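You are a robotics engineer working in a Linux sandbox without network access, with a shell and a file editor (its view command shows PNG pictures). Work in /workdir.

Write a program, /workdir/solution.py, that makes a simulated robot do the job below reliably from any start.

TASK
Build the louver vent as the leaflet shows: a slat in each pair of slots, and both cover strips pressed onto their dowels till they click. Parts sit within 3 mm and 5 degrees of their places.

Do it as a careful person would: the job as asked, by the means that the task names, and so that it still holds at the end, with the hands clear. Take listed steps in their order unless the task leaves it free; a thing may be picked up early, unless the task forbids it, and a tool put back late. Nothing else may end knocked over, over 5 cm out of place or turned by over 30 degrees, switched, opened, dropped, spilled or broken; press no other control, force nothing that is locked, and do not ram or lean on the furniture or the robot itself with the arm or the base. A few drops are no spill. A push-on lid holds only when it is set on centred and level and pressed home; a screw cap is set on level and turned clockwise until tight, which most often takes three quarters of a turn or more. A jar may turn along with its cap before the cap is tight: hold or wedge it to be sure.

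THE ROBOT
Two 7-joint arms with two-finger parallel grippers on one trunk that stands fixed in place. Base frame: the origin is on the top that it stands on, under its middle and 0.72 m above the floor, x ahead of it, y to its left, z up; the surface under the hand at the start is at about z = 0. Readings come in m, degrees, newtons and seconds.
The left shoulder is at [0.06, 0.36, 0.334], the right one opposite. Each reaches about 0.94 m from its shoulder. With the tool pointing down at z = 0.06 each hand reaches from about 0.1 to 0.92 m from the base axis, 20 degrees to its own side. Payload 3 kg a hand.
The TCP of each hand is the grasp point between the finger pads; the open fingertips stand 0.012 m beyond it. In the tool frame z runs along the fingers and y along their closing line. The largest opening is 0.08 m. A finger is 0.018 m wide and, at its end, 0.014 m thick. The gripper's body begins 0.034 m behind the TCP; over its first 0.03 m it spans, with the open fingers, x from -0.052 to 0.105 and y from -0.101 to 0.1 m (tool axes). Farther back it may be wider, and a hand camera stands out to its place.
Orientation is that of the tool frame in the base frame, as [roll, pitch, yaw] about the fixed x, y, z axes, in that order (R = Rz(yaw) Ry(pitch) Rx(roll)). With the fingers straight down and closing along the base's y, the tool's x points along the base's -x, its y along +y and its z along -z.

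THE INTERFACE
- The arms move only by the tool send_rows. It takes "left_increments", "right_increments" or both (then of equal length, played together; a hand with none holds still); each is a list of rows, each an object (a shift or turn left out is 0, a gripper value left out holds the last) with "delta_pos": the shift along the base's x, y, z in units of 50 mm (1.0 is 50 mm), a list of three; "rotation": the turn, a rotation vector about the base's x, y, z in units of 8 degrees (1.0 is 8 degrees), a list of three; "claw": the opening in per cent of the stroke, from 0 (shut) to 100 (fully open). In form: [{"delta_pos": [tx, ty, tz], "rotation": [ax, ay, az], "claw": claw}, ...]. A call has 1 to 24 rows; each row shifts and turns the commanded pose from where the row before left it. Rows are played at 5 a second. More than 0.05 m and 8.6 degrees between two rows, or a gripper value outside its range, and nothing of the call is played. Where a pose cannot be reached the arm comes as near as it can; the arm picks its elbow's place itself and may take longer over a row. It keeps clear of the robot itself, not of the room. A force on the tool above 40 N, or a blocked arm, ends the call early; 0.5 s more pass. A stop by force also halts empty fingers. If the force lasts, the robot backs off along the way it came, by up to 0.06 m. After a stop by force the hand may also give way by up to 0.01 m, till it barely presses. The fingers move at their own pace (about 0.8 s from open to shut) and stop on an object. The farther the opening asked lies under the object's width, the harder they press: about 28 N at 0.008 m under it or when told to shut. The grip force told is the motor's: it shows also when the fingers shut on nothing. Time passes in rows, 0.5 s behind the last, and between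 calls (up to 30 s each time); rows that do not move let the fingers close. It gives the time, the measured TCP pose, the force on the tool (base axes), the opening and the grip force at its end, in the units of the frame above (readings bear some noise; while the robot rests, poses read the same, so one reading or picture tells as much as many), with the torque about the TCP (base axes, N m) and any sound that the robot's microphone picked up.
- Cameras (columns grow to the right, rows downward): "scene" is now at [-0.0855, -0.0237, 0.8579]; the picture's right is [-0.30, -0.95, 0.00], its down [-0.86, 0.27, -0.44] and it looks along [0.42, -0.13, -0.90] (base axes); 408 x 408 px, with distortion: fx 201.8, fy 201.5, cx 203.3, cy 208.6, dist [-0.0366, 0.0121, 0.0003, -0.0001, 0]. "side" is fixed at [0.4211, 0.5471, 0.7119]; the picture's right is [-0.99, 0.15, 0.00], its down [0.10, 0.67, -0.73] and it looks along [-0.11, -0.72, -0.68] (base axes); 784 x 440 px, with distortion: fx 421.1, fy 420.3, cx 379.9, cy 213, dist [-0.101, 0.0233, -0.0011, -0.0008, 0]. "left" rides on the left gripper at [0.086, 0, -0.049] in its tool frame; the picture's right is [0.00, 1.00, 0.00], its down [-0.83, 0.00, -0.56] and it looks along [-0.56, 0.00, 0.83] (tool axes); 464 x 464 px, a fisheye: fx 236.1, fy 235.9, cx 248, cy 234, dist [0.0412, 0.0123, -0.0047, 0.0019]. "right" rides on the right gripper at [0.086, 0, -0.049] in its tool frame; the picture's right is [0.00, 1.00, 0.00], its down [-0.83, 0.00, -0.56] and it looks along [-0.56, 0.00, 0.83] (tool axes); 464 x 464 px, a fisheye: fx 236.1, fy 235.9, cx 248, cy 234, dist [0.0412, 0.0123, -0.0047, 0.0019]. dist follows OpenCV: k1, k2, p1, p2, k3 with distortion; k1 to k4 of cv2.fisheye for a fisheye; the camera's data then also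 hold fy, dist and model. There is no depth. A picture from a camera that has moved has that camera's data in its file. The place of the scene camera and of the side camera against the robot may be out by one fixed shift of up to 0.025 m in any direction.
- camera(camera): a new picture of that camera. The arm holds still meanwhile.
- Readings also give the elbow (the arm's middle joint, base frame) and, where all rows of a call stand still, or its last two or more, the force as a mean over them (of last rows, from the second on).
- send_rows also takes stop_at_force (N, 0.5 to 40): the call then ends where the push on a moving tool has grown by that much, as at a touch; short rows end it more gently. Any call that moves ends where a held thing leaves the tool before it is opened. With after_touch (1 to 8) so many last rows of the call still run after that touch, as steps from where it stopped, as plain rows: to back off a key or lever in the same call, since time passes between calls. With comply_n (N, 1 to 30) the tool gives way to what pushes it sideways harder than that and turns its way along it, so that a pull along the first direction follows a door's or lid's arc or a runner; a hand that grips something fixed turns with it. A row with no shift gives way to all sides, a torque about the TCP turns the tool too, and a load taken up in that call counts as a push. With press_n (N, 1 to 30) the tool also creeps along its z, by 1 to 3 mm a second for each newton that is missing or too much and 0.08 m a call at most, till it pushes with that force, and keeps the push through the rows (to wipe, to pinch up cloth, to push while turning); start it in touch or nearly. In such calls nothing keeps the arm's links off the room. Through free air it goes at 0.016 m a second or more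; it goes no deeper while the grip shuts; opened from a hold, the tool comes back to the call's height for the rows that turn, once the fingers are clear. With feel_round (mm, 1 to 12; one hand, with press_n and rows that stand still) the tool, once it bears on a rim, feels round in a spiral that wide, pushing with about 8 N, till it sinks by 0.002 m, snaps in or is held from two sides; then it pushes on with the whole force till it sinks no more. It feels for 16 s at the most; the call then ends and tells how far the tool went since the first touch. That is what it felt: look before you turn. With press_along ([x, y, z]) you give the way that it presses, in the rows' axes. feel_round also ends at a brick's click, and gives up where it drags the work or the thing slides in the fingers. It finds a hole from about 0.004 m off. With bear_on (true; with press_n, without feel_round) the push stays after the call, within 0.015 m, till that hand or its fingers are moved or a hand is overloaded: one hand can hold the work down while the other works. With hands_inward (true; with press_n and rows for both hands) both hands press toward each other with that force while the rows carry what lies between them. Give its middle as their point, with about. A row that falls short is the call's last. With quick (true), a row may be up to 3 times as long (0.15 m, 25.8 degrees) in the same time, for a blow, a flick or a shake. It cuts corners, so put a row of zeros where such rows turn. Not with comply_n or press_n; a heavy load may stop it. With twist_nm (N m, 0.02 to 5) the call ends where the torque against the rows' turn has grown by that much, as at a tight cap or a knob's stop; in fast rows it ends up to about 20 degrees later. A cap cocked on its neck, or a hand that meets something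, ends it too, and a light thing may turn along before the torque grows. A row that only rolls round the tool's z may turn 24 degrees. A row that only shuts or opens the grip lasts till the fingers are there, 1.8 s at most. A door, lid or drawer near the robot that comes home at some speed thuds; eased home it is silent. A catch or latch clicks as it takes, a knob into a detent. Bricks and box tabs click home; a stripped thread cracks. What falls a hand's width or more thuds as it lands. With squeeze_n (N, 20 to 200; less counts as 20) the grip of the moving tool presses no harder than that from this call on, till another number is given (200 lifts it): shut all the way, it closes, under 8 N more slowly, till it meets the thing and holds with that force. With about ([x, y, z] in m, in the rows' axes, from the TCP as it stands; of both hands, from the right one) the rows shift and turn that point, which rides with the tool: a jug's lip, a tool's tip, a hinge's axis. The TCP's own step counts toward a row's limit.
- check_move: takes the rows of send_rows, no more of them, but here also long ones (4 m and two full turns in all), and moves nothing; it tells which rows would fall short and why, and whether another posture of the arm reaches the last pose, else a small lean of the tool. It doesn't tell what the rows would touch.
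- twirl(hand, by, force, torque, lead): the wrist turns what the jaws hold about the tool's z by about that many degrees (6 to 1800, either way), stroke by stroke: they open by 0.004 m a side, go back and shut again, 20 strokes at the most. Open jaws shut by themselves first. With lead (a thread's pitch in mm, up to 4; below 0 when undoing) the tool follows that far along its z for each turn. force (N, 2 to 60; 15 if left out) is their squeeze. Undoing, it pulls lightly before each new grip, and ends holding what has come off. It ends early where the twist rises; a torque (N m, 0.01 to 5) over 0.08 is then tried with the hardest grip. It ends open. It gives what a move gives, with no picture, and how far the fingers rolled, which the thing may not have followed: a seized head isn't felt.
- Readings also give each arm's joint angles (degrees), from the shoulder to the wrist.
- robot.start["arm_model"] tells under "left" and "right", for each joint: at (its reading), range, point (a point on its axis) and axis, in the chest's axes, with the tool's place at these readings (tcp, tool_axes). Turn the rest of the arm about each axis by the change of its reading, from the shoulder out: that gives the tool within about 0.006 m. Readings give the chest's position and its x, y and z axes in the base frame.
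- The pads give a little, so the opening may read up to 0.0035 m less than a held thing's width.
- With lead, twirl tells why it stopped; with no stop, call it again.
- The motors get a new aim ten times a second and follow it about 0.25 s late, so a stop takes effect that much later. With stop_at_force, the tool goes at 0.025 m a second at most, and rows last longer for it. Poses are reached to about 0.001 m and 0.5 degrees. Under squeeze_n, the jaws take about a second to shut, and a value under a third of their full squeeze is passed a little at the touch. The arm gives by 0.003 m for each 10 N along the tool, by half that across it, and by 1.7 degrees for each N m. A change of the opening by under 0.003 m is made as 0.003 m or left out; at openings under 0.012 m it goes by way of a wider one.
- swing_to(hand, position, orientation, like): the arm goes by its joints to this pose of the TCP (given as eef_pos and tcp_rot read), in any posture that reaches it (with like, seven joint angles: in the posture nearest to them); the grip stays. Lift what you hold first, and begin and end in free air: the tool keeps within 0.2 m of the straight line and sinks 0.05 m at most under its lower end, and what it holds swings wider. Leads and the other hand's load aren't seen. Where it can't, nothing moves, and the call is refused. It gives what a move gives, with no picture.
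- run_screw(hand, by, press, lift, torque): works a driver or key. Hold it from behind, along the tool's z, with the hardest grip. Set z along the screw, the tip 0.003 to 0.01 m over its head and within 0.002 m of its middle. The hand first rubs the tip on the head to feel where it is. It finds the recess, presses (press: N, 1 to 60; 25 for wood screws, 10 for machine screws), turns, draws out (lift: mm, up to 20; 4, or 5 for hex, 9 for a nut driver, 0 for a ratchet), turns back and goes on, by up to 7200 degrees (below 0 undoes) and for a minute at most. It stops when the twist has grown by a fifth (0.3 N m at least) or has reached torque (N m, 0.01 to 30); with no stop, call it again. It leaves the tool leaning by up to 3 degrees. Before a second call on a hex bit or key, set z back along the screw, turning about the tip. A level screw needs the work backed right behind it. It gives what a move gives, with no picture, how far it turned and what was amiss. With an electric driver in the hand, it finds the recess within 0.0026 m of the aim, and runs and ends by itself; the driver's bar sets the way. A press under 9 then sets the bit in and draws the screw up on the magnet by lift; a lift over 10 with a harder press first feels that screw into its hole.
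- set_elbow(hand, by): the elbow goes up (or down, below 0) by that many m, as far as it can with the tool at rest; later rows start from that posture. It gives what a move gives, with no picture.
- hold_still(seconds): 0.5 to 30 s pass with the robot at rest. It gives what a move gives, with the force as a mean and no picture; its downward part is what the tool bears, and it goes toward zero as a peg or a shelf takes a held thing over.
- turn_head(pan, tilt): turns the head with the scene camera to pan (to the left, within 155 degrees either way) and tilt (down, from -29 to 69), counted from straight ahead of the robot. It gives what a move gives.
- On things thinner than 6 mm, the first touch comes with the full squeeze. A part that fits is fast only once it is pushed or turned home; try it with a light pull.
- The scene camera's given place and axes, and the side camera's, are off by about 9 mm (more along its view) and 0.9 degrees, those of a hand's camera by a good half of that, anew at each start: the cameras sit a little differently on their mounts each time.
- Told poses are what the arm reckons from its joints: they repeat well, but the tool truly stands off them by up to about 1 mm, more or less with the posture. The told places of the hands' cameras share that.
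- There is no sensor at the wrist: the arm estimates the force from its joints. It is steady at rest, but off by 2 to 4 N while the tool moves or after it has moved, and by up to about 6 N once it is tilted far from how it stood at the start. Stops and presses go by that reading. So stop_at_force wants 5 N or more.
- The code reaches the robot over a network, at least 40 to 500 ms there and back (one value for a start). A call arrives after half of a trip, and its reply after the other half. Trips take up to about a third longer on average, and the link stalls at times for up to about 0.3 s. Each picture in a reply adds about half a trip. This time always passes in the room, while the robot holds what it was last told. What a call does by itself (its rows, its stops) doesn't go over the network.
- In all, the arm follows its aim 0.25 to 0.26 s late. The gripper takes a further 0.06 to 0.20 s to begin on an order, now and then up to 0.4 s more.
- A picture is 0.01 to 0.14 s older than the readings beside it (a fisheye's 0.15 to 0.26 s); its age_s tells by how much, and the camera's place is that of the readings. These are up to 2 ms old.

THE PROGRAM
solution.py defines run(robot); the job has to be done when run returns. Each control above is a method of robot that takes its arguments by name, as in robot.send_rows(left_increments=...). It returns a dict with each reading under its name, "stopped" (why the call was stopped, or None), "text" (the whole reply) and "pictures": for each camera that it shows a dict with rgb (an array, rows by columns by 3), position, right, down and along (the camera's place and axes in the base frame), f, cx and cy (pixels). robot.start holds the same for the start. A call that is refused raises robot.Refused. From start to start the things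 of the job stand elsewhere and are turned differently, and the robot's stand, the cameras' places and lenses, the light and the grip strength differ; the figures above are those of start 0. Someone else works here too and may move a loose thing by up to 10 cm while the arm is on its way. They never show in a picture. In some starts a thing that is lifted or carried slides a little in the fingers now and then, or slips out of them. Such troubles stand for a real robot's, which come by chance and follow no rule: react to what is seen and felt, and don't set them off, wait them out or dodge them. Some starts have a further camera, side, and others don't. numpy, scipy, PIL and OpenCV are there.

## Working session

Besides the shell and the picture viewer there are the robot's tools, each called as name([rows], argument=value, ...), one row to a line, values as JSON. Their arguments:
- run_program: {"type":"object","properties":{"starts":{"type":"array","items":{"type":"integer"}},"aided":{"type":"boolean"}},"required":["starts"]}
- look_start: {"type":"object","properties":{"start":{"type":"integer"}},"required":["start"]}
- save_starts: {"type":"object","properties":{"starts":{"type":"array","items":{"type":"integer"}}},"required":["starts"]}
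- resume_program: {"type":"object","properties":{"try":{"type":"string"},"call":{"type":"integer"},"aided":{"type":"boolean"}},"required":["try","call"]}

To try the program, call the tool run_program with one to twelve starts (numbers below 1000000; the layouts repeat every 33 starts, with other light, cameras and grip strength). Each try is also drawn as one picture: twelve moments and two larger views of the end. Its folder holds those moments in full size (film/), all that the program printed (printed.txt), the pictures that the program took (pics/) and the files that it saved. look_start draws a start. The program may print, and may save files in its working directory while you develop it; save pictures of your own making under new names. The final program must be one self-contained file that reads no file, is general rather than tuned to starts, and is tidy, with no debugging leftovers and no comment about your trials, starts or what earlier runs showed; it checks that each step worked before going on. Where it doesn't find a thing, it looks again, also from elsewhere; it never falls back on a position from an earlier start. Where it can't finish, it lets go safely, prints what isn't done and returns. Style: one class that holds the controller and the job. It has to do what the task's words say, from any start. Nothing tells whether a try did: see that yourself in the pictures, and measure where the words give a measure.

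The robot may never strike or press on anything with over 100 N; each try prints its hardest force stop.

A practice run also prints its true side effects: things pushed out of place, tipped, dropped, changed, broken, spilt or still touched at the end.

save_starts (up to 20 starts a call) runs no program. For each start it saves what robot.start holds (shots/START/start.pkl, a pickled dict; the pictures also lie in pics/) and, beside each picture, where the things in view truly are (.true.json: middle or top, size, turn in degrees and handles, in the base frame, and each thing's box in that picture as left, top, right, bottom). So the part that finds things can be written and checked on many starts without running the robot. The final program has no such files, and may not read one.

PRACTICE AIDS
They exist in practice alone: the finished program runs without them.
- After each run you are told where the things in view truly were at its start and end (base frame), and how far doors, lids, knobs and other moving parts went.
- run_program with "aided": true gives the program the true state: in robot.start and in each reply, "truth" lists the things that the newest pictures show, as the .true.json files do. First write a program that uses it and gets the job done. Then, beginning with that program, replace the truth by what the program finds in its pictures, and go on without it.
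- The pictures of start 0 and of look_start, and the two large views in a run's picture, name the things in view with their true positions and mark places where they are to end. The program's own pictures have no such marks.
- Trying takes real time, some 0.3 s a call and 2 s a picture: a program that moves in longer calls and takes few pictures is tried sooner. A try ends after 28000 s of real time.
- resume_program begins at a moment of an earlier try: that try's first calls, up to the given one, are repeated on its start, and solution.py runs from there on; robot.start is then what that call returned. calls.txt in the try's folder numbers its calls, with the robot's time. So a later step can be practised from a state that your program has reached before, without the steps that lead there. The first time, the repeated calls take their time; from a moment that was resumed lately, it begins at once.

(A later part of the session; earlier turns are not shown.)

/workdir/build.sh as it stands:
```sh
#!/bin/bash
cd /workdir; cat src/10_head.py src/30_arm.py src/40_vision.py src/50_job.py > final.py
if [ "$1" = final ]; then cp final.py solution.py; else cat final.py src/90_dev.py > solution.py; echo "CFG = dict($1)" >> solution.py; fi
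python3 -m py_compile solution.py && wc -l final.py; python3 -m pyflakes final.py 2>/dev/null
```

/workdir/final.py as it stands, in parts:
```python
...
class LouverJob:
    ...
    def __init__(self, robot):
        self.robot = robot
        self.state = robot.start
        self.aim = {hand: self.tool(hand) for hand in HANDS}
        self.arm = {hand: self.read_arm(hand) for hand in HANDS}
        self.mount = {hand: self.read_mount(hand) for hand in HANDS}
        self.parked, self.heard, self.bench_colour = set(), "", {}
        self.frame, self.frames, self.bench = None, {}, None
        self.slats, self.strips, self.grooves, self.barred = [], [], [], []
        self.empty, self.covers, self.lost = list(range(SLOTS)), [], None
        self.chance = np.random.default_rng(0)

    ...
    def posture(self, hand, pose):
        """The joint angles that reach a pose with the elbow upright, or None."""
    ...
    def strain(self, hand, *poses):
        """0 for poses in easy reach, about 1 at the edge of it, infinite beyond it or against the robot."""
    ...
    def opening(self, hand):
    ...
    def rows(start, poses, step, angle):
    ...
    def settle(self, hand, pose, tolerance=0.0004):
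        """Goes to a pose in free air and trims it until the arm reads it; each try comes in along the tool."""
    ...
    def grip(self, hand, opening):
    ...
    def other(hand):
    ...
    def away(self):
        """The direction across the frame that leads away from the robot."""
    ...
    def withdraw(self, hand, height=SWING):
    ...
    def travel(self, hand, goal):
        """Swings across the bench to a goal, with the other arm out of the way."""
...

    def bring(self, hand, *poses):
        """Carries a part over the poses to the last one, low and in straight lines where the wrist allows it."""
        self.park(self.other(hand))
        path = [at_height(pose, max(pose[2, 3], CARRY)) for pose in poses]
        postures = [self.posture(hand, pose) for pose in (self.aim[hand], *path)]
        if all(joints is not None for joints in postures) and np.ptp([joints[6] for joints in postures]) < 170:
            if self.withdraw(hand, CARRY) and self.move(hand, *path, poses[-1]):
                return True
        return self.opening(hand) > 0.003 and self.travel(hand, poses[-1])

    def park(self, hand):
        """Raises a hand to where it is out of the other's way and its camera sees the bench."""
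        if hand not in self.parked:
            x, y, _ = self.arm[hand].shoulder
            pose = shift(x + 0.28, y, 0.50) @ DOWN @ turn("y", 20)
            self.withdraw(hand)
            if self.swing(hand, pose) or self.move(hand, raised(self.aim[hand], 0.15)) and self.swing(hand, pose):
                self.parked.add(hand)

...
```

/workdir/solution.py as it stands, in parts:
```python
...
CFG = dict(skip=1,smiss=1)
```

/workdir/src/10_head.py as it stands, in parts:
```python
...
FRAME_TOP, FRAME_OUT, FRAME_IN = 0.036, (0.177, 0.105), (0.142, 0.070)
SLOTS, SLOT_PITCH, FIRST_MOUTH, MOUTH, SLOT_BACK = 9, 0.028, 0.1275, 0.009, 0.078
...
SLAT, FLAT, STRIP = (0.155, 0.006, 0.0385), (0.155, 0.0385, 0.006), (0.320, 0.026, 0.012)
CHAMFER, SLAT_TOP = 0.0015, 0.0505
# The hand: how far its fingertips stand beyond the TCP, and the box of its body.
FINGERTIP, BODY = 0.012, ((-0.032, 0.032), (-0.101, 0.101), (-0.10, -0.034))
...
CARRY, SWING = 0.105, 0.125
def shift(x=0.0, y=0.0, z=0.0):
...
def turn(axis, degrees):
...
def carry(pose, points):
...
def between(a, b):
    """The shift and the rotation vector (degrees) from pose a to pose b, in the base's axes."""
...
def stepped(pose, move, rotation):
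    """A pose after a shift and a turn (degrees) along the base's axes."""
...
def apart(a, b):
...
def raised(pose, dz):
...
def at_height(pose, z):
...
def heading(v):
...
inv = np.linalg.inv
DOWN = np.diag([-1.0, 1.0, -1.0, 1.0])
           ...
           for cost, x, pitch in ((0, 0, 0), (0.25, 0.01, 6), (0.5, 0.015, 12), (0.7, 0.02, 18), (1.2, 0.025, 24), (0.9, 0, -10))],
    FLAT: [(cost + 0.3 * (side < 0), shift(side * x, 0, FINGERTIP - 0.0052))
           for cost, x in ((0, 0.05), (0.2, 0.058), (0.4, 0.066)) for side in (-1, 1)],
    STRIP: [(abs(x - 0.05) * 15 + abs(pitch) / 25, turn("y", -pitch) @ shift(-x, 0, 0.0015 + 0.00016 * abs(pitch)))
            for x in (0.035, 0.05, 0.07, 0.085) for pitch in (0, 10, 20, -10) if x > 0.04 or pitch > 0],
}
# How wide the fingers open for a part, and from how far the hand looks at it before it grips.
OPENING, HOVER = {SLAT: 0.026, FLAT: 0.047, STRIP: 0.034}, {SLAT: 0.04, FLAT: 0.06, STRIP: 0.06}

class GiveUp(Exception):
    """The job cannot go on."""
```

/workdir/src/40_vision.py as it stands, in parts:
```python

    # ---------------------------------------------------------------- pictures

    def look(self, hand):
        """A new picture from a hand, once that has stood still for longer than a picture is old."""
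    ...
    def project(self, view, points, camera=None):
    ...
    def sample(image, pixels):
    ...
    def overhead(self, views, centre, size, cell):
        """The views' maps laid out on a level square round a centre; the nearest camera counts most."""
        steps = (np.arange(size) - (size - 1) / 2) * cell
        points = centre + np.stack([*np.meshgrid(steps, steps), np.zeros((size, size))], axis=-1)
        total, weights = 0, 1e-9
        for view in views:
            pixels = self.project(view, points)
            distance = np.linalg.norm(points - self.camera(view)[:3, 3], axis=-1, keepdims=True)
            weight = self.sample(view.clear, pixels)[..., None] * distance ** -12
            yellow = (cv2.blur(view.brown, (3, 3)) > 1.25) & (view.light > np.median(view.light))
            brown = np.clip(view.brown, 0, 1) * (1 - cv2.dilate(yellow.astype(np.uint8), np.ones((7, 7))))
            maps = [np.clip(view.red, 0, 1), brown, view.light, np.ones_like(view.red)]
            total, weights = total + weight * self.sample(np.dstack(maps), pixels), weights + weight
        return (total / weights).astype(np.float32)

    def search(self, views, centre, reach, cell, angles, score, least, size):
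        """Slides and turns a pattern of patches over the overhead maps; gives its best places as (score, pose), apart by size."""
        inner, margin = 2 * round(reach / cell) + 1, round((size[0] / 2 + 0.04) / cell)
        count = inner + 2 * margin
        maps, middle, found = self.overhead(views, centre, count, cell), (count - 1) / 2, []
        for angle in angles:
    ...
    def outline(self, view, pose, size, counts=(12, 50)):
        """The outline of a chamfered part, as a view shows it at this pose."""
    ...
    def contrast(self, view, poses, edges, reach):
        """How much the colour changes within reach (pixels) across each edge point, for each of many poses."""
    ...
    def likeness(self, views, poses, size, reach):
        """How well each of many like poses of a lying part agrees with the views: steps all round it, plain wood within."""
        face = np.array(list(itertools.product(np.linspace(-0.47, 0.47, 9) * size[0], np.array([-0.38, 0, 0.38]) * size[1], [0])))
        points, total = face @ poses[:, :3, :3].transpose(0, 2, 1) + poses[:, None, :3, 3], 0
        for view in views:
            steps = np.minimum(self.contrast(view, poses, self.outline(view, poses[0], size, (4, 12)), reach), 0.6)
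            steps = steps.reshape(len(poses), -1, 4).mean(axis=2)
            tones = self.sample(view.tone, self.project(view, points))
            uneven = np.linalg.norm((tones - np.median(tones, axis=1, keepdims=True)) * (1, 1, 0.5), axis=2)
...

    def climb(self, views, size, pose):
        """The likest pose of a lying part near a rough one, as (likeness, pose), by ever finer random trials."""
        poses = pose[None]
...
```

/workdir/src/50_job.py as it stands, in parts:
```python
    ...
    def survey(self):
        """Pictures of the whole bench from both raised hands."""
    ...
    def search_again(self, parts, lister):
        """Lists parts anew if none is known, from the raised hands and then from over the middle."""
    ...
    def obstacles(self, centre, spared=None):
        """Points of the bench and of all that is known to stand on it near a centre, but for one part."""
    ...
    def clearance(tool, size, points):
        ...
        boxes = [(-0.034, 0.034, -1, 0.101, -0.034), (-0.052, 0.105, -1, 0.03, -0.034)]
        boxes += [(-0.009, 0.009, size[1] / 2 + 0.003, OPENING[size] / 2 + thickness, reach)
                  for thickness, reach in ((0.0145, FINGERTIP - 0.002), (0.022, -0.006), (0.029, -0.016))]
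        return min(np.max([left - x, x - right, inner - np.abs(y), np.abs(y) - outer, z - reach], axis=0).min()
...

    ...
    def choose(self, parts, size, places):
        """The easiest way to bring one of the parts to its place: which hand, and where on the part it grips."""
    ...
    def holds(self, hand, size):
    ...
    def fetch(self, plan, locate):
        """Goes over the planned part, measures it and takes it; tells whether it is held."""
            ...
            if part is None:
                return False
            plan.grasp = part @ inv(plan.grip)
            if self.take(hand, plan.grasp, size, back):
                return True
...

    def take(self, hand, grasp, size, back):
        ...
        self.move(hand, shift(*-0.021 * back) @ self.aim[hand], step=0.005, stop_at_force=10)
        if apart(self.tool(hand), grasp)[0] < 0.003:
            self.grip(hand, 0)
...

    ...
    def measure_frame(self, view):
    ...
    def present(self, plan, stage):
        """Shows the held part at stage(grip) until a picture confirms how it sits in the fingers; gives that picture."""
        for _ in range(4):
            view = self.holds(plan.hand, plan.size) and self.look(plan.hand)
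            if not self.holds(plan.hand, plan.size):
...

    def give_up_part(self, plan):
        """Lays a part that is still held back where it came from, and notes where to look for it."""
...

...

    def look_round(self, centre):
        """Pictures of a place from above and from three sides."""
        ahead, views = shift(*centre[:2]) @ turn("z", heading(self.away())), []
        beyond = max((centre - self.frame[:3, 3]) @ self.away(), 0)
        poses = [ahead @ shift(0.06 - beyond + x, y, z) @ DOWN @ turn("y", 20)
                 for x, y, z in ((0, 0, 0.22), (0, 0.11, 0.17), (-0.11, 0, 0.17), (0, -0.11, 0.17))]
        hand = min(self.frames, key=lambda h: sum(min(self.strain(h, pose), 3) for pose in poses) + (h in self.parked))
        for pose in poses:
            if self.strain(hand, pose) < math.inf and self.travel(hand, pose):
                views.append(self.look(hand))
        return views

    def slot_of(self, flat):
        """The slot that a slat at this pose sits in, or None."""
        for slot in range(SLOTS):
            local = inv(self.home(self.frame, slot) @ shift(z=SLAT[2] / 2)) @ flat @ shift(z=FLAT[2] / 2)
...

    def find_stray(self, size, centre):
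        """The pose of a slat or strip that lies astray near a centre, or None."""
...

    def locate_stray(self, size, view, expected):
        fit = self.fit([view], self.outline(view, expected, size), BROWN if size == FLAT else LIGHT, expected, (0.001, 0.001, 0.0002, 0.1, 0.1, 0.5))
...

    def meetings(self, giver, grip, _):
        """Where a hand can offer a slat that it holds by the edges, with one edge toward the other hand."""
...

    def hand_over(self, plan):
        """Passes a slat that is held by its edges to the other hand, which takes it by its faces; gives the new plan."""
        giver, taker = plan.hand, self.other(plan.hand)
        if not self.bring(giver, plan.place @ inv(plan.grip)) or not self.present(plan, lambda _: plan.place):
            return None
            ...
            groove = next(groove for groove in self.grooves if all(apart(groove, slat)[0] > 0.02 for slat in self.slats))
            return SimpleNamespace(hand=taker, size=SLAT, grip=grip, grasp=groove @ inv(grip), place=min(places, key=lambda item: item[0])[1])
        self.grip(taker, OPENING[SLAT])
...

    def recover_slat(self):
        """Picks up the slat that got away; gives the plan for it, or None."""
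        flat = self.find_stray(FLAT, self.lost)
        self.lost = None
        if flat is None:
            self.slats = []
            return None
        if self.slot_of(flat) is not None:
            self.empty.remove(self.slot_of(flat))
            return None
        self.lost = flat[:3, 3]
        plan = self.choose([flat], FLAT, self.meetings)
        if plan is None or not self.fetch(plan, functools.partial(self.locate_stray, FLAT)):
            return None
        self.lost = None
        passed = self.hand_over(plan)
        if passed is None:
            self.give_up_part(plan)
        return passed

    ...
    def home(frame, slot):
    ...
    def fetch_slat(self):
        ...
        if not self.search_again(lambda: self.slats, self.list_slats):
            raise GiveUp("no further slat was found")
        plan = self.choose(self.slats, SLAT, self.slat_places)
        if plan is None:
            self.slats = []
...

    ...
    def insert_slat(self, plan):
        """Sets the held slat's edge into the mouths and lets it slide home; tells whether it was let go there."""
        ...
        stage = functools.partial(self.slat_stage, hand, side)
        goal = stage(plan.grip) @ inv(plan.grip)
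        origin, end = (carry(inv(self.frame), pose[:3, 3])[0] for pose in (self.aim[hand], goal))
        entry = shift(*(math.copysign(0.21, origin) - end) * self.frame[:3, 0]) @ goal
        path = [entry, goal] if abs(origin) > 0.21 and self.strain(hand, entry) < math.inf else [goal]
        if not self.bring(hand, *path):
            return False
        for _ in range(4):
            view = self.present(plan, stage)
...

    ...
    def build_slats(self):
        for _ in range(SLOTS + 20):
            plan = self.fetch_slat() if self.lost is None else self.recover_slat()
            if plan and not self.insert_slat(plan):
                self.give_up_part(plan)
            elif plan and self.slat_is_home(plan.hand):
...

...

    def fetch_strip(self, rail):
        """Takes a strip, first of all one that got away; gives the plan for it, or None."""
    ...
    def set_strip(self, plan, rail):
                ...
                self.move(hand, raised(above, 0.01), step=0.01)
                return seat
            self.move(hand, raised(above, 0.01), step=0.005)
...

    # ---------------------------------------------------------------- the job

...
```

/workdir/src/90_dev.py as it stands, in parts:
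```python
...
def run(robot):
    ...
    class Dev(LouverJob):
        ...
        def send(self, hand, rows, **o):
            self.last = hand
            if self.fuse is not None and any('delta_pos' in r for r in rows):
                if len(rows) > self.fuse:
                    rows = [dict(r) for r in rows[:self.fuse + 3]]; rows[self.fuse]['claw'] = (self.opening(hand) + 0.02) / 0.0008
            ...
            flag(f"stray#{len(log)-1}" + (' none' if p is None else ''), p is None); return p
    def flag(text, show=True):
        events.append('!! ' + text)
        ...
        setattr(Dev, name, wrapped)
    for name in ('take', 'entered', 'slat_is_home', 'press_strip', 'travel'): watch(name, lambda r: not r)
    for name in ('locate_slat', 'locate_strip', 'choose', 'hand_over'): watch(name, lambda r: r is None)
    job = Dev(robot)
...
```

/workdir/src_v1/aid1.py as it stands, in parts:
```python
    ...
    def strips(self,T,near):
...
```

```bash
cd /workdir && python3 - <<'E'
def sub(f,a,b):
    s=open(f).read(); assert s.count(a)==1,(f,s.count(a),a); open(f,'w').write(s.replace(a,b))
def cut(f,a,b,new):
    s=open(f).read(); i=s.index(a); k=s.index(b,i); open(f,'w').write(s[:i]+new+s[k:])
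H,A,V,J,D=['src/'+n+'.py' for n in ('10_head','30_arm','40_vision','50_job','90_dev')]
cut(H,'    FLAT: [(cost + 0.3','    STRIP: [(abs','''    FLAT: [(cost + 0.3 * (side < 0) + abs(pitch) / 25, turn("y", -pitch) @ shift(side * x, 0, 0.004))
           for cost, x in ((0, 0.05), (0.2, 0.058), (0.4, 0.066), (1.5, 0.012), (1.5, 0.032)) for side in (-1, 1) for pitch in (0, 15, -15)],
''')
sub(H,'''# The hand: how far''','''# A spot on a part that the shut fingertips bear on, to drag it.
SPOT = (0.0, 0.0, 0.0)
# The hand: how far''')
sub(H,'''if x > 0.04 or pitch > 0],
}''','''if x > 0.04 or pitch > 0],
    SPOT: [(abs(x) * 30 + abs(pitch) / 25, turn("y", -pitch) @ shift(z=FINGERTIP) @ turn("z", yaw) @ shift(x))
           for x in (0, -0.025, 0.025) for yaw in (0, 90) for pitch in (0, 15)],
}''')
sub(H,'''OPENING, HOVER = {SLAT: 0.026, FLAT: 0.047, STRIP: 0.034}, {SLAT: 0.04, FLAT: 0.06, STRIP: 0.06}''','''OPENING, HOVER = {SLAT: 0.026, FLAT: 0.047, STRIP: 0.034, SPOT: 0.0}, {SLAT: 0.04, FLAT: 0.06, STRIP: 0.06}''')
sub(H,'''self.slats, self.strips, self.grooves, self.barred = [], [], [], []''','''self.slats, self.strips, self.grooves, self.barred, self.searched = [], [], [], [], []''')
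cut(A,'    def bring(self','    def park(self','''    def sweep(self, hand, grip, goal):
        """Takes a held part straight to a goal; it turns about its own middle, the way round that the wrist can follow."""
        start, joints = self.aim[hand] @ grip, self.posture(hand, goal @ inv(grip))
        if joints is None:
            return False
        change, yaw = joints - self.state[hand + "_joint angles"], heading(goal[:, 0]) - heading(start[:, 0])
        yaw += 360 * round((self.arm[hand].axes[0, 2] * (change[0] - change[6]) - yaw) / 360)
        move, tilt = between(start, stepped(goal, 0, (0, 0, -yaw)))
        shares = np.linspace(0, 1, 2 + int(abs(yaw) / 21))[1:]
        return self.move(hand, *(stepped(stepped(start, t * move, t * tilt), 0, (0, 0, t * yaw)) @ inv(grip) for t in shares))

    def bring(self, plan, *places):
        """Carries the held part low over the places and down to the last one; tells whether it got there."""
        hand, tool = plan.hand, inv(plan.grip)
        self.park(self.other(hand))
        if not self.withdraw(hand, CARRY):
            return False
        if all(self.sweep(hand, plan.grip, raised(place, max(CARRY - (place @ tool)[2, 3], 0))) for place in places):
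            return apart(self.aim[hand], places[-1] @ tool)[0] < 0.001 or self.move(hand, places[-1] @ tool)
        return plan.size != STRIP and self.opening(hand) > 0.003 and self.travel(hand, places[-1] @ tool)

    def bear(self, hand, rows, force, **options):
        """Pushes down with a force through the rows."""
        self.send(hand, rows, press_n=force, press_along=[0, 0, -1], **options)
        self.aim[hand] = self.tool(hand)

    def lift_off(self, hand):
        """Takes the push away and lifts the hand clear."""
        for _ in range(2):
            self.move(hand, raised(self.aim[hand], 0.025), step=0.007)
            self.aim[hand] = self.tool(hand)
            if not self.state["stopped"]:
                break

''')
sub(J,'''        boxes += [(-0.009, 0.009, size[1] / 2 + 0.003, OPENING[size] / 2 + thickness, reach)
                  for thickness, reach in ((0.0145, FINGERTIP - 0.002),''','''        boxes += [(-0.009, 0.009, 0.58 * size[1], OPENING[size] / 2 + thickness, reach)
                  for thickness, reach in ((0.0145, FINGERTIP - 0.005),''')
sub(J,'''            plan.grasp = part @ inv(plan.grip)
            if self.take''','''            plan.grasp, plan.rest = part @ inv(plan.grip), part if size == SLAT else self.shelf(size, plan.place)
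            if self.take''')
sub(J,'''        if apart(self.tool(hand), grasp)[0] < 0.003:''','''        if apart(self.tool(hand), grasp)[0] < 0.0055:''')
cut(J,'    def give_up_part(self','    # ------','''    def shelf(self, size, like):
        """Where a strip or a flat slat can be laid down on the frame, headed about like a given pose."""
        place = shift(*-0.0875 * (size == FLAT) * self.away()) @ raised(self.frame, FRAME_TOP + size[2])
        return place @ turn("z", 180 * (like[:3, 0] @ place[:3, 0] > 0)) @ DOWN

    def lay_down(self, plan):
        """Lays a part that is still held down to be taken anew, and notes where to look for it."""
        hand = plan.hand
        if self.opening(hand) > 0.003:
            self.bring(plan, raised(plan.rest, 0.025))
        if self.opening(hand) > 0.003:
            self.move(hand, at_height(self.aim[hand], FINGERTIP), step=0.004, stop_at_force=7)
            self.grip(hand, OPENING[plan.size])
        self.lost = (self.tool(hand) @ plan.grip)[:3, 3]

''')
cut(J,'    def look_round(self','    def slot_of(self','''    def look_round(self, centre):
        """Pictures of a place from above and from three sides."""
        ahead, views = shift(*centre[:2]) @ turn("z", heading(self.away())), []
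        beyond = max((centre - self.frame[:3, 3]) @ self.away(), 0)
        poses = [ahead @ shift(0.06 - beyond + x, y, z) @ DOWN @ turn("y", 20)
                 for x, y, z in ((0, 0, 0.22), (0, 0.11, 0.16), (-0.09, 0, 0.16), (0, -0.11, 0.16))]
        hand = min(self.frames, key=lambda h: sum(min(self.strain(h, pose), 3) for pose in poses) + (h in self.parked))
        self.withdraw(hand)
        self.grip(hand, 0.08)
        for pose in poses:
            if self.strain(hand, pose) < math.inf and self.travel(hand, pose):
                views.append(self.look(hand))
        return views

''')
cut(J,'    def find_stray(self','    def locate_stray(self','''    def accounted_for(self, size, pose):
        """Whether a part at this pose is one that stands in its stand or is in its place already."""
        if size == STRIP:
            return any(apart(pose, strip)[0] < 0.015 for strip in self.covers + self.strips)
        middle = carry(pose, (0, 0, FLAT[2] / 2))
        standing = any((np.abs(carry(inv(slat), middle) - (0, 0, 0.02)) < (0.04, 0.009, 0.02)).all() for slat in self.slats)
        return standing and abs(pose[2, 2]) < 0.5 or self.slot_of(pose) not in (None, *self.empty)

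    def find_stray(self, size, centre):
        """The pose of a slat or strip that lies astray near a centre, or None."""
        views, score = self.look_round(centre), functools.partial(self.lying_score, size)
        seeds = [place @ DOWN for z in (0.008, 0.028, 0.048) if len(views) > 1
                 for _, place in self.search(views[:1], (*centre[:2], z), 0.17, 0.002, range(0, 180, 3), score, 0.1, (0.85 * size[0], 0.008))[:5]]
        if size == FLAT and len(views) > 1:
            seeds += [self.home(self.frame, slot) @ shift(0, SLAT[1] / 2, SLAT[2] / 2) @ turn("x", 90) for slot in self.empty]
        for likeness, pose in sorted((self.climb(views, size, seed) for seed in seeds), key=lambda item: -item[0]):
            if likeness > 0.25 and not self.accounted_for(size, pose):
                return pose
        self.searched.append(centre)
        return None

    def suspect_place(self, size):
        """The likeliest place on the whole bench for a missing part, among those not searched yet."""
        score = functools.partial(self.lying_score, size)
        for _, place in self.search(self.survey(), (0.35, 0, 0.02), 0.7, 0.005, range(0, 180, 5), score, 0.05, (0.1, 0.1)):
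            centre = place[:3, 3]
            in_front = (centre - self.frame[:3, 3]) @ self.away() < 0.16 and cv2.pointPolygonTest(self.bench, tuple(centre[:2]), False) > 0
            if in_front and all(np.linalg.norm((centre - other)[:2]) > 0.06 for other in self.searched):
                return centre
        raise GiveUp("a part is missing")

    def drag(self, size, pose):
        """Draws a part that the fingers cannot get round into the open, under the shut fingertips; gives its new place."""
        spot = shift(*pose[:3, 3]) @ turn("z", heading(pose[:, 0])) @ DOWN
        points = self.obstacles(pose[:3, 3])
        points = points[points[:, 2] > 0.003]

        def crowding(way):
            local = [np.abs(carry(inv(shift(*share * way) @ spot), points)[:, :2]) for share in (0.3, 0.6, 1)]
            return sum((near < (size[0] / 2 + 0.003, size[1] / 2 + 0.02)).all(axis=1).sum() for near in local)

        way = min((carry(turn("z", angle), 0.045 * spot[:3, 1]) for angle in range(0, 360, 30)), key=crowding)
        plan = self.choose([spot], SPOT, lambda *_: [(0, shift(*way) @ spot @ turn("z", flip)) for flip in (0, 180)])
        if plan is None:
            return None
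        self.grip(plan.hand, 0)
        if self.travel(plan.hand, raised(plan.grasp, 0.02)):
            self.move(plan.hand, raised(plan.grasp, -0.01), step=0.003, stop_at_force=6)
            self.bear(plan.hand, self.rows(spot, [shift(*way) @ spot], 0.004, 1), 6)
            self.lift_off(plan.hand)
        return pose[:3, 3] + way

''')
cut(J,'    def meetings(self','    def hand_over(self','''    def flat_places(self, hand, grip, flat):
        """Where a flat slat goes: held by an end, to meet the other hand with one edge; else onto the frame, for a new grip."""
        if abs(grip[0, 3]) < 0.04:
            return [(0, self.shelf(FLAT, flat @ turn("z", flip))) for flip in (0, 180)]
        lean = turn("x", -45 * np.sign(self.arm[hand].shoulder[1]))
        return [(0, shift(0.32, 0, 0.16) @ lean @ turn("z", flip) @ DOWN) for flip in (0, 180)]

''')
sub(J,'''        if not self.bring(giver, plan.place @ inv(plan.grip)) or not self.present(plan, lambda _: plan.place):''','''        if abs(plan.grip[0, 3]) < 0.04 or not self.bring(plan, plan.place) or not self.present(plan, lambda _: plan.place):''')
sub(J,'''grip=grip, grasp=groove @ inv(grip), place''','''grip=grip, rest=groove, place''')
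cut(J,'    def recover_slat(self','    # ------','''    def recover_slat(self):
        """Picks up the slat that got away, or brings it nearer to that; gives the plan for it, or None."""
        flat, self.lost = self.find_stray(FLAT, self.lost), None
        if flat is None:
            self.slats = []
        elif self.slot_of(flat) is not None:
            self.empty.remove(self.slot_of(flat))
        elif (plan := self.choose([flat], FLAT, self.flat_places)) is None:
            self.lost = self.drag(FLAT, flat)
        elif not self.fetch(plan, functools.partial(self.locate_stray, FLAT)):
            self.lost = flat[:3, 3]
        elif passed := self.hand_over(plan):
            return passed
        else:
            self.lay_down(plan)
        return None

''')
sub(J,'''            raise GiveUp("no further slat was found")
        plan = self.choose(self.slats, SLAT, self.slat_places)
        if plan is None:''','''            self.lost = self.suspect_place(FLAT)
        elif (plan := self.choose(self.slats, SLAT, self.slat_places)) is None:''')
cut(J,'        goal = stage(plan.grip) @ inv(plan.grip)','        for _ in range(4):\n            view = self.present(plan, stage)','''        goal = stage(plan.grip)
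        origin, end = (carry(inv(self.frame), pose[:3, 3])[0] for pose in (self.aim[hand], goal))
        entry = shift(*(math.copysign(0.21, origin) - end) * self.frame[:3, 0]) @ goal
        path = [entry, goal] if abs(origin) > 0.21 and self.strain(hand, entry @ inv(plan.grip)) < math.inf else [goal]
        if not self.bring(plan, *path):
            return False
''')
sub(J,'''        for _ in range(SLOTS + 20):''','''        for _ in range(SLOTS + 30):''')
sub(J,'''            if plan and not self.insert_slat(plan):
                self.give_up_part(plan)''','''            if plan and not self.insert_slat(plan):
                self.lay_down(plan)''')
cut(J,'    def fetch_strip(self','    # ---------------------------------------------------------------- the job','''    def strip_places(self, rail, *_):
        return [(0, self.seat(self.frame, rail, flip)) for flip in (0, 180)]

    def fetch_strip(self, rail):
        """Takes a strip from the bench; gives the plan for it, or None."""
        if not self.search_again(lambda: self.strips, self.list_strips):
            self.lost = self.suspect_place(STRIP)
        elif (plan := self.choose(self.strips, STRIP, functools.partial(self.strip_places, rail))) is None:
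            self.lost = self.drag(STRIP, self.strips.pop(0))
        elif self.fetch(plan, self.locate_strip):
            self.strips = [strip for strip in self.strips if strip is not plan.part]
            return plan
        return None

    def recover_strip(self, rail):
        """Picks up the strip that got away, or brings it nearer to that; gives the plan for it, or None."""
        strip, self.lost = self.find_stray(STRIP, self.lost), None
        if strip is None:
            self.strips = []
        elif (plan := self.choose([strip], STRIP, functools.partial(self.strip_places, rail))) is None:
            self.lost = self.drag(STRIP, strip)
        elif not self.fetch(plan, functools.partial(self.locate_stray, STRIP)):
            self.lost = strip[:3, 3]
        else:
            return plan
        return None

    def set_strip(self, plan, rail):
        """Lowers the held strip over both dowels, feeling for them if need be, and lets it go; gives its seat, or None."""
        hand, flip = plan.hand, 180 * (plan.place[:3, 0] @ self.frame[:3, 0] > 0)
        stage = shift(*-0.052 * rail * self.frame[:3, 1]) @ raised(plan.place, 0.022)
        for _ in range(3):
            view = self.bring(plan, stage) and self.present(plan, lambda _: stage)
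            if not view:
                break
            seat = self.seat(self.measure_frame(view), rail, flip)
            tool = seat @ inv(plan.grip)
            self.move(hand, raised(tool, 0.022), step=0.015)
            self.settle(hand, raised(tool, 0.015), 0.0003)
            if self.holds(hand, STRIP):
                self.move(hand, raised(self.aim[hand], -0.0155), step=0.003, stop_at_force=10)
            for _ in range(2):
                if self.holds(hand, STRIP) and self.tool(hand)[2, 3] > tool[2, 3] + 0.003:
                    self.bear(hand, [{}] * 5, 8, feel_round=3)
            if not self.holds(hand, STRIP):
                break
            if self.tool(hand)[2, 3] < tool[2, 3] + 0.003:
                self.grip(hand, OPENING[STRIP])
                self.lift_off(hand)
                return seat @ shift(*(inv(tool) @ self.tool(hand))[:2, 3])
            self.lift_off(hand)
        return None

    def press_strip(self, hand, seat):
        """Presses a strip down with shut fingertips until it clicks."""
        self.grip(hand, 0)
        self.heard = ""
        for along in (0, 0.1, -0.1, 0):
            touch = seat @ shift(along, 0, -FINGERTIP)
            self.move(hand, raised(touch, 0.015), raised(touch, 0.002), step=0.02)
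            self.bear(hand, [{}] * 16, 29)
            self.lift_off(hand)
            if "snap" in self.heard or "click" in self.heard:
                return True
        self.lost = seat[:3, 3]
        return False

    def build_strips(self):
        far = round(self.away() @ self.frame[:3, 1])
        for rail in (far, -far):
            for _ in range(10):
                plan = self.fetch_strip(rail) if self.lost is None else self.recover_strip(rail)
                seat = plan and self.set_strip(plan, rail)
                if plan and seat is None:
                    self.lay_down(plan)
                elif plan and self.press_strip(plan.hand, seat):
                    self.covers.append(seat)
                    break
            else:
                raise GiveUp("a cover strip would not go on")

''')
sub(J,"return seat @ shift(*(inv(tool) @ self.tool(hand))[:2, 3])","return seat")
cut(V,'        for view in views:\n            steps = np.minimum(self.contrast','    def climb','''        for view in views:
            edges, pixels = self.outline(view, poses[0], size, (4, 12)), self.project(view, points)
            in_sight = self.sample(view.clear, self.project(view, carry(poses[0], edges[:, 0]))[None]).reshape(-1, 4).all(axis=1)
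            if in_sight.sum() < 5:
                continue
            steps = np.minimum(self.contrast(view, poses, edges, reach), 0.6).reshape(len(poses), -1, 4).mean(axis=2)[:, in_sight]
            tones = self.sample(view.tone, pixels[:, self.sample(view.clear, pixels[:1])[0] > 0])
            uneven = np.linalg.norm((tones - np.median(tones, axis=1, keepdims=True)) * (1, 1, 0.5), axis=2)
            red, brown = tones[..., 0] / 0.5, tones[..., 1] / 0.7
            off_colour = np.maximum(red - 0.3, 0) + np.maximum(0.5 - brown if size == FLAT else brown - 0.35, 0)
            scores.append(steps.mean(axis=1) + 0.5 * steps.min(axis=1) - (uneven + off_colour).mean(axis=1))
        sunk = np.minimum(points[..., 2].min(axis=1) - size[2] / 2, 0)
        return sum(scores) / max(len(scores), 2) + 50 * sunk

''')
sub(V,"points, total = face @ poses[:, :3, :3].transpose(0, 2, 1) + poses[:, None, :3, 3], 0","points, scores = face @ poses[:, :3, :3].transpose(0, 2, 1) + poses[:, None, :3, 3], []")
sub(D,"            self.last = hand\n            if self.fuse","            self.last = hand\n            if self.state['clock'] > CFG.get('limit', 1500): CFG['limit'] = 1e9; raise GiveUp('time')\n            if self.fuse")
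sub(D,"'choose', 'hand_over')","'hand_over', 'drag')")
sub(D,"'press_strip', 'travel')","'press_strip', 'travel', 'sweep')")
sub(D,"    def flag(text","""        def drag(self, size, pose): flag('drag'); return super().drag(size, pose)
    def flag(text""")
E
./build.sh 'slat=0.7,limit=600'; python3 ev.py 018_start13 'entered' 0 1 | grep fit | cut -c1-80
```

```text
1146 final.py
 fit n=112 met=0.00 [-0. 0. -0.1] [-0. 0. 0.]
 fit n=112 met=0.00 [-0. -0.1 0.4] [ 0.1 -0.4 -0. ]
 fit n=112 met=0.83 [-0. -0.1 -0.1] [0. 0. 0.1]
 fit n=112 met=0.00 [-0. -0. 0.4] [ 0. -0.9 -0.1]
 fit n=112 met=0.94 [-0. -0. 0.] [-0. -0. 0.]
 fit n=112 met=0.98 [-0. -0. 0.4] [ 0. -0.2 -0. ]
 fit n=112 met=0.00 [ 0. -0. 0.1] [0. 0. 0.1]
 fit n=112 met=0.00 [ 0. -0. 0.1] [ 0. 0.3 -0. ]
 fit n=112 met=0.00 [0. 0. 0.3] [ 0. 0.2 -0.1]Traceback (most recent call last):
  File "<stdin>", line 18, in <module>
  File "<stdin>", line 2, in sub
AssertionError: ('src/10_head.py', 0, 'self.slats, self.strips, self.grooves, self.barred = [], [], [], []')
```

run_program(starts=[3,1], aided=true)

```text
start 3: the program ran to its end; ended at 769 s after 553 calls; force stops 0; side effects: none; picture: runs/020_start3/film.png
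truly, at the start (base frame, m): louver slat middle [0.384, 0.471, 0.031], turned -108.0 degrees; louver slat middle [0.372, 0.433, 0.031], turned -108.0 degrees; louver slat middle [0.36, 0.395, 0.031], turned -108.0 degrees; louver slat middle [0.348, 0.357, 0.031], turned -108.0 degrees; louver slat middle [0.459, -0.213, 0.031], turned -90.0 degrees; louver slat middle [0.459, -0.253, 0.031], turned -90.0 degrees; louver slat middle [0.458, -0.293, 0.031], turned -90.0 degrees; louver slat middle [0.458, -0.333, 0.031], turned -90.0 degrees; louver slat middle [0.458, -0.373, 0.031], turned -90.0 degrees; cover strip middle [0.141, 0.124, 0.006], turned -92.0 degrees; cover strip middle [0.264, 0.09, 0.006], turned -81.0 degrees; leaflet middle [0.696, 0.084, 0.133], turned -89.0 degrees; slat stand middle [0.458, -0.293, 0.012], turned 0.0 degrees; folding rule middle [0.73, -0.4, 0.017], turned -80.0 degrees; louver frame middle [0.445, 0.07, 0.023], turned -90.0 degrees; slat stand middle [0.366, 0.414, 0.012], turned -18.0 degrees
truly, at the end (base frame, m): louver slat middle [0.384, 0.471, 0.031], turned -108.0 degrees; louver slat middle [0.372, 0.433, 0.031], turned -108.0 degrees; louver slat middle [0.36, 0.395, 0.031], turned -108.0 degrees; louver slat middle [0.348, 0.357, 0.031], turned -108.0 degrees; louver slat middle [0.443, -0.183, 0.01], turned -90.0 degrees; louver slat middle [0.459, -0.253, 0.031], turned -90.0 degrees; louver slat middle [0.458, -0.293, 0.031], turned -90.0 degrees; louver slat middle [0.458, -0.333, 0.031], turned -90.0 degrees; louver slat middle [0.458, -0.373, 0.031], turned -90.0 degrees; cover strip middle [0.141, 0.124, 0.006], turned -92.0 degrees; cover strip middle [0.264, 0.09, 0.006], turned -81.0 degrees
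Not finished, a slat would not go in: 9 slats and 2 cover strips are not in place.
empty [0, 1, 2, 3, 4, 5, 6, 7, 8] covers 0 forced 1 76s choose x; 100s choose x; 126s choose x; 154s choose x; 181s choose x; 209s choose x; 232s choose x; 256s choose x

start 1: the program ran to its end; ended at 899 s after 576 calls; force stops 0; side effects: none; picture: runs/020_start1/film.png
truly, at the start (base frame, m): louver slat middle [0.462, 0.498, 0.031], turned -88.0 degrees; louver slat middle [0.463, 0.458, 0.031], turned -88.0 degrees; louver slat middle [0.464, 0.418, 0.031], turned -88.0 degrees; louver slat middle [0.465, 0.378, 0.031], turned -88.0 degrees; louver slat middle [0.32, -0.186, 0.031], turned -91.0 degrees; louver slat middle [0.319, -0.226, 0.031], turned -91.0 degrees; louver slat middle [0.319, -0.266, 0.031], turned -91.0 degrees; louver slat middle [0.318, -0.306, 0.031], turned -91.0 degrees; louver slat middle [0.317, -0.346, 0.031], turned -91.0 degrees; cover strip middle [0.157, -0.021, 0.006], turned -77.0 degrees; cover strip middle [0.249, 0.073, 0.006], turned -85.0 degrees; leaflet middle [0.692, 0.199, 0.133], turned -90.0 degrees; slat stand middle [0.464, 0.438, 0.012], turned 2.0 degrees; louver frame middle [0.445, 0.07, 0.023], turned -90.0 degrees; folding rule middle [0.73, -0.4, 0.017], turned -80.0 degrees; slat stand middle [0.319, -0.266, 0.012], turned -1.0 degrees
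truly, at the end (base frame, m): louver slat middle [0.462, 0.498, 0.031], turned -88.0 degrees; louver slat middle [0.463, 0.458, 0.031], turned -88.0 degrees; louver slat middle [0.464, 0.418, 0.031], turned -88.0 degrees; louver slat middle [0.465, 0.378, 0.031], turned -88.0 degrees; louver slat middle [0.445, -0.042, 0.02], turned -90.0 degrees; louver slat middle [0.445, -0.014, 0.02], turned -90.0 degrees; louver slat middle [0.443, 0.003, 0.032], turned -91.0 degrees; louver slat middle [0.318, -0.305, 0.031], turned -91.0 degrees; louver slat middle [0.318, -0.345, 0.031], turned -91.0 degrees; cover strip middle [0.157, -0.021, 0.006], turned -77.0 degrees; cover strip middle [0.249, 0.073, 0.006], turned -85.0 degrees
Not finished, a slat would not go in: 7 slats and 2 cover strips are not in place.
empty [2, 3, 4, 5, 6, 7, 8] covers 0 forced 1 177s choose x; 207s choose x; 234s choose x; 262s choose x; 289s choose x; 317s choose x; 346s choose x; 374s choose x
```

```bash
cd /workdir; ls -t /tmp/bash_jobs.$UID/ | head -3; d=/tmp/bash_jobs.$UID/$(ls -t /tmp/bash_jobs.$UID/ | sed -n 2p); ls -la $d; grep -n "self.barred = " src/*.py; grep -n "SPOT" src/*.py | cut -c1-80
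```

```text
81b3124d90e1
total 12
drwx------ 3 agent agent 4096 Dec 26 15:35 .
drwxrwxrwt 4 root  root  4096 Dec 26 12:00 ..
drwx------ 2 agent agent 4096 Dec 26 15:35 81b3124d90e1
src/30_arm.py:14:        self.slats, self.strips, self.grooves, self.barred = [], [], [], []
src/10_head.py:27:SPOT = (0.0, 0.0, 0.0)
src/10_head.py:113:    SPOT: [(abs(x) * 30 + abs(pitch) / 25, turn("y", -pitch) 
src/10_head.py:117:OPENING, HOVER = {SLAT: 0.026, FLAT: 0.047, STRIP: 0.034, SPO
```

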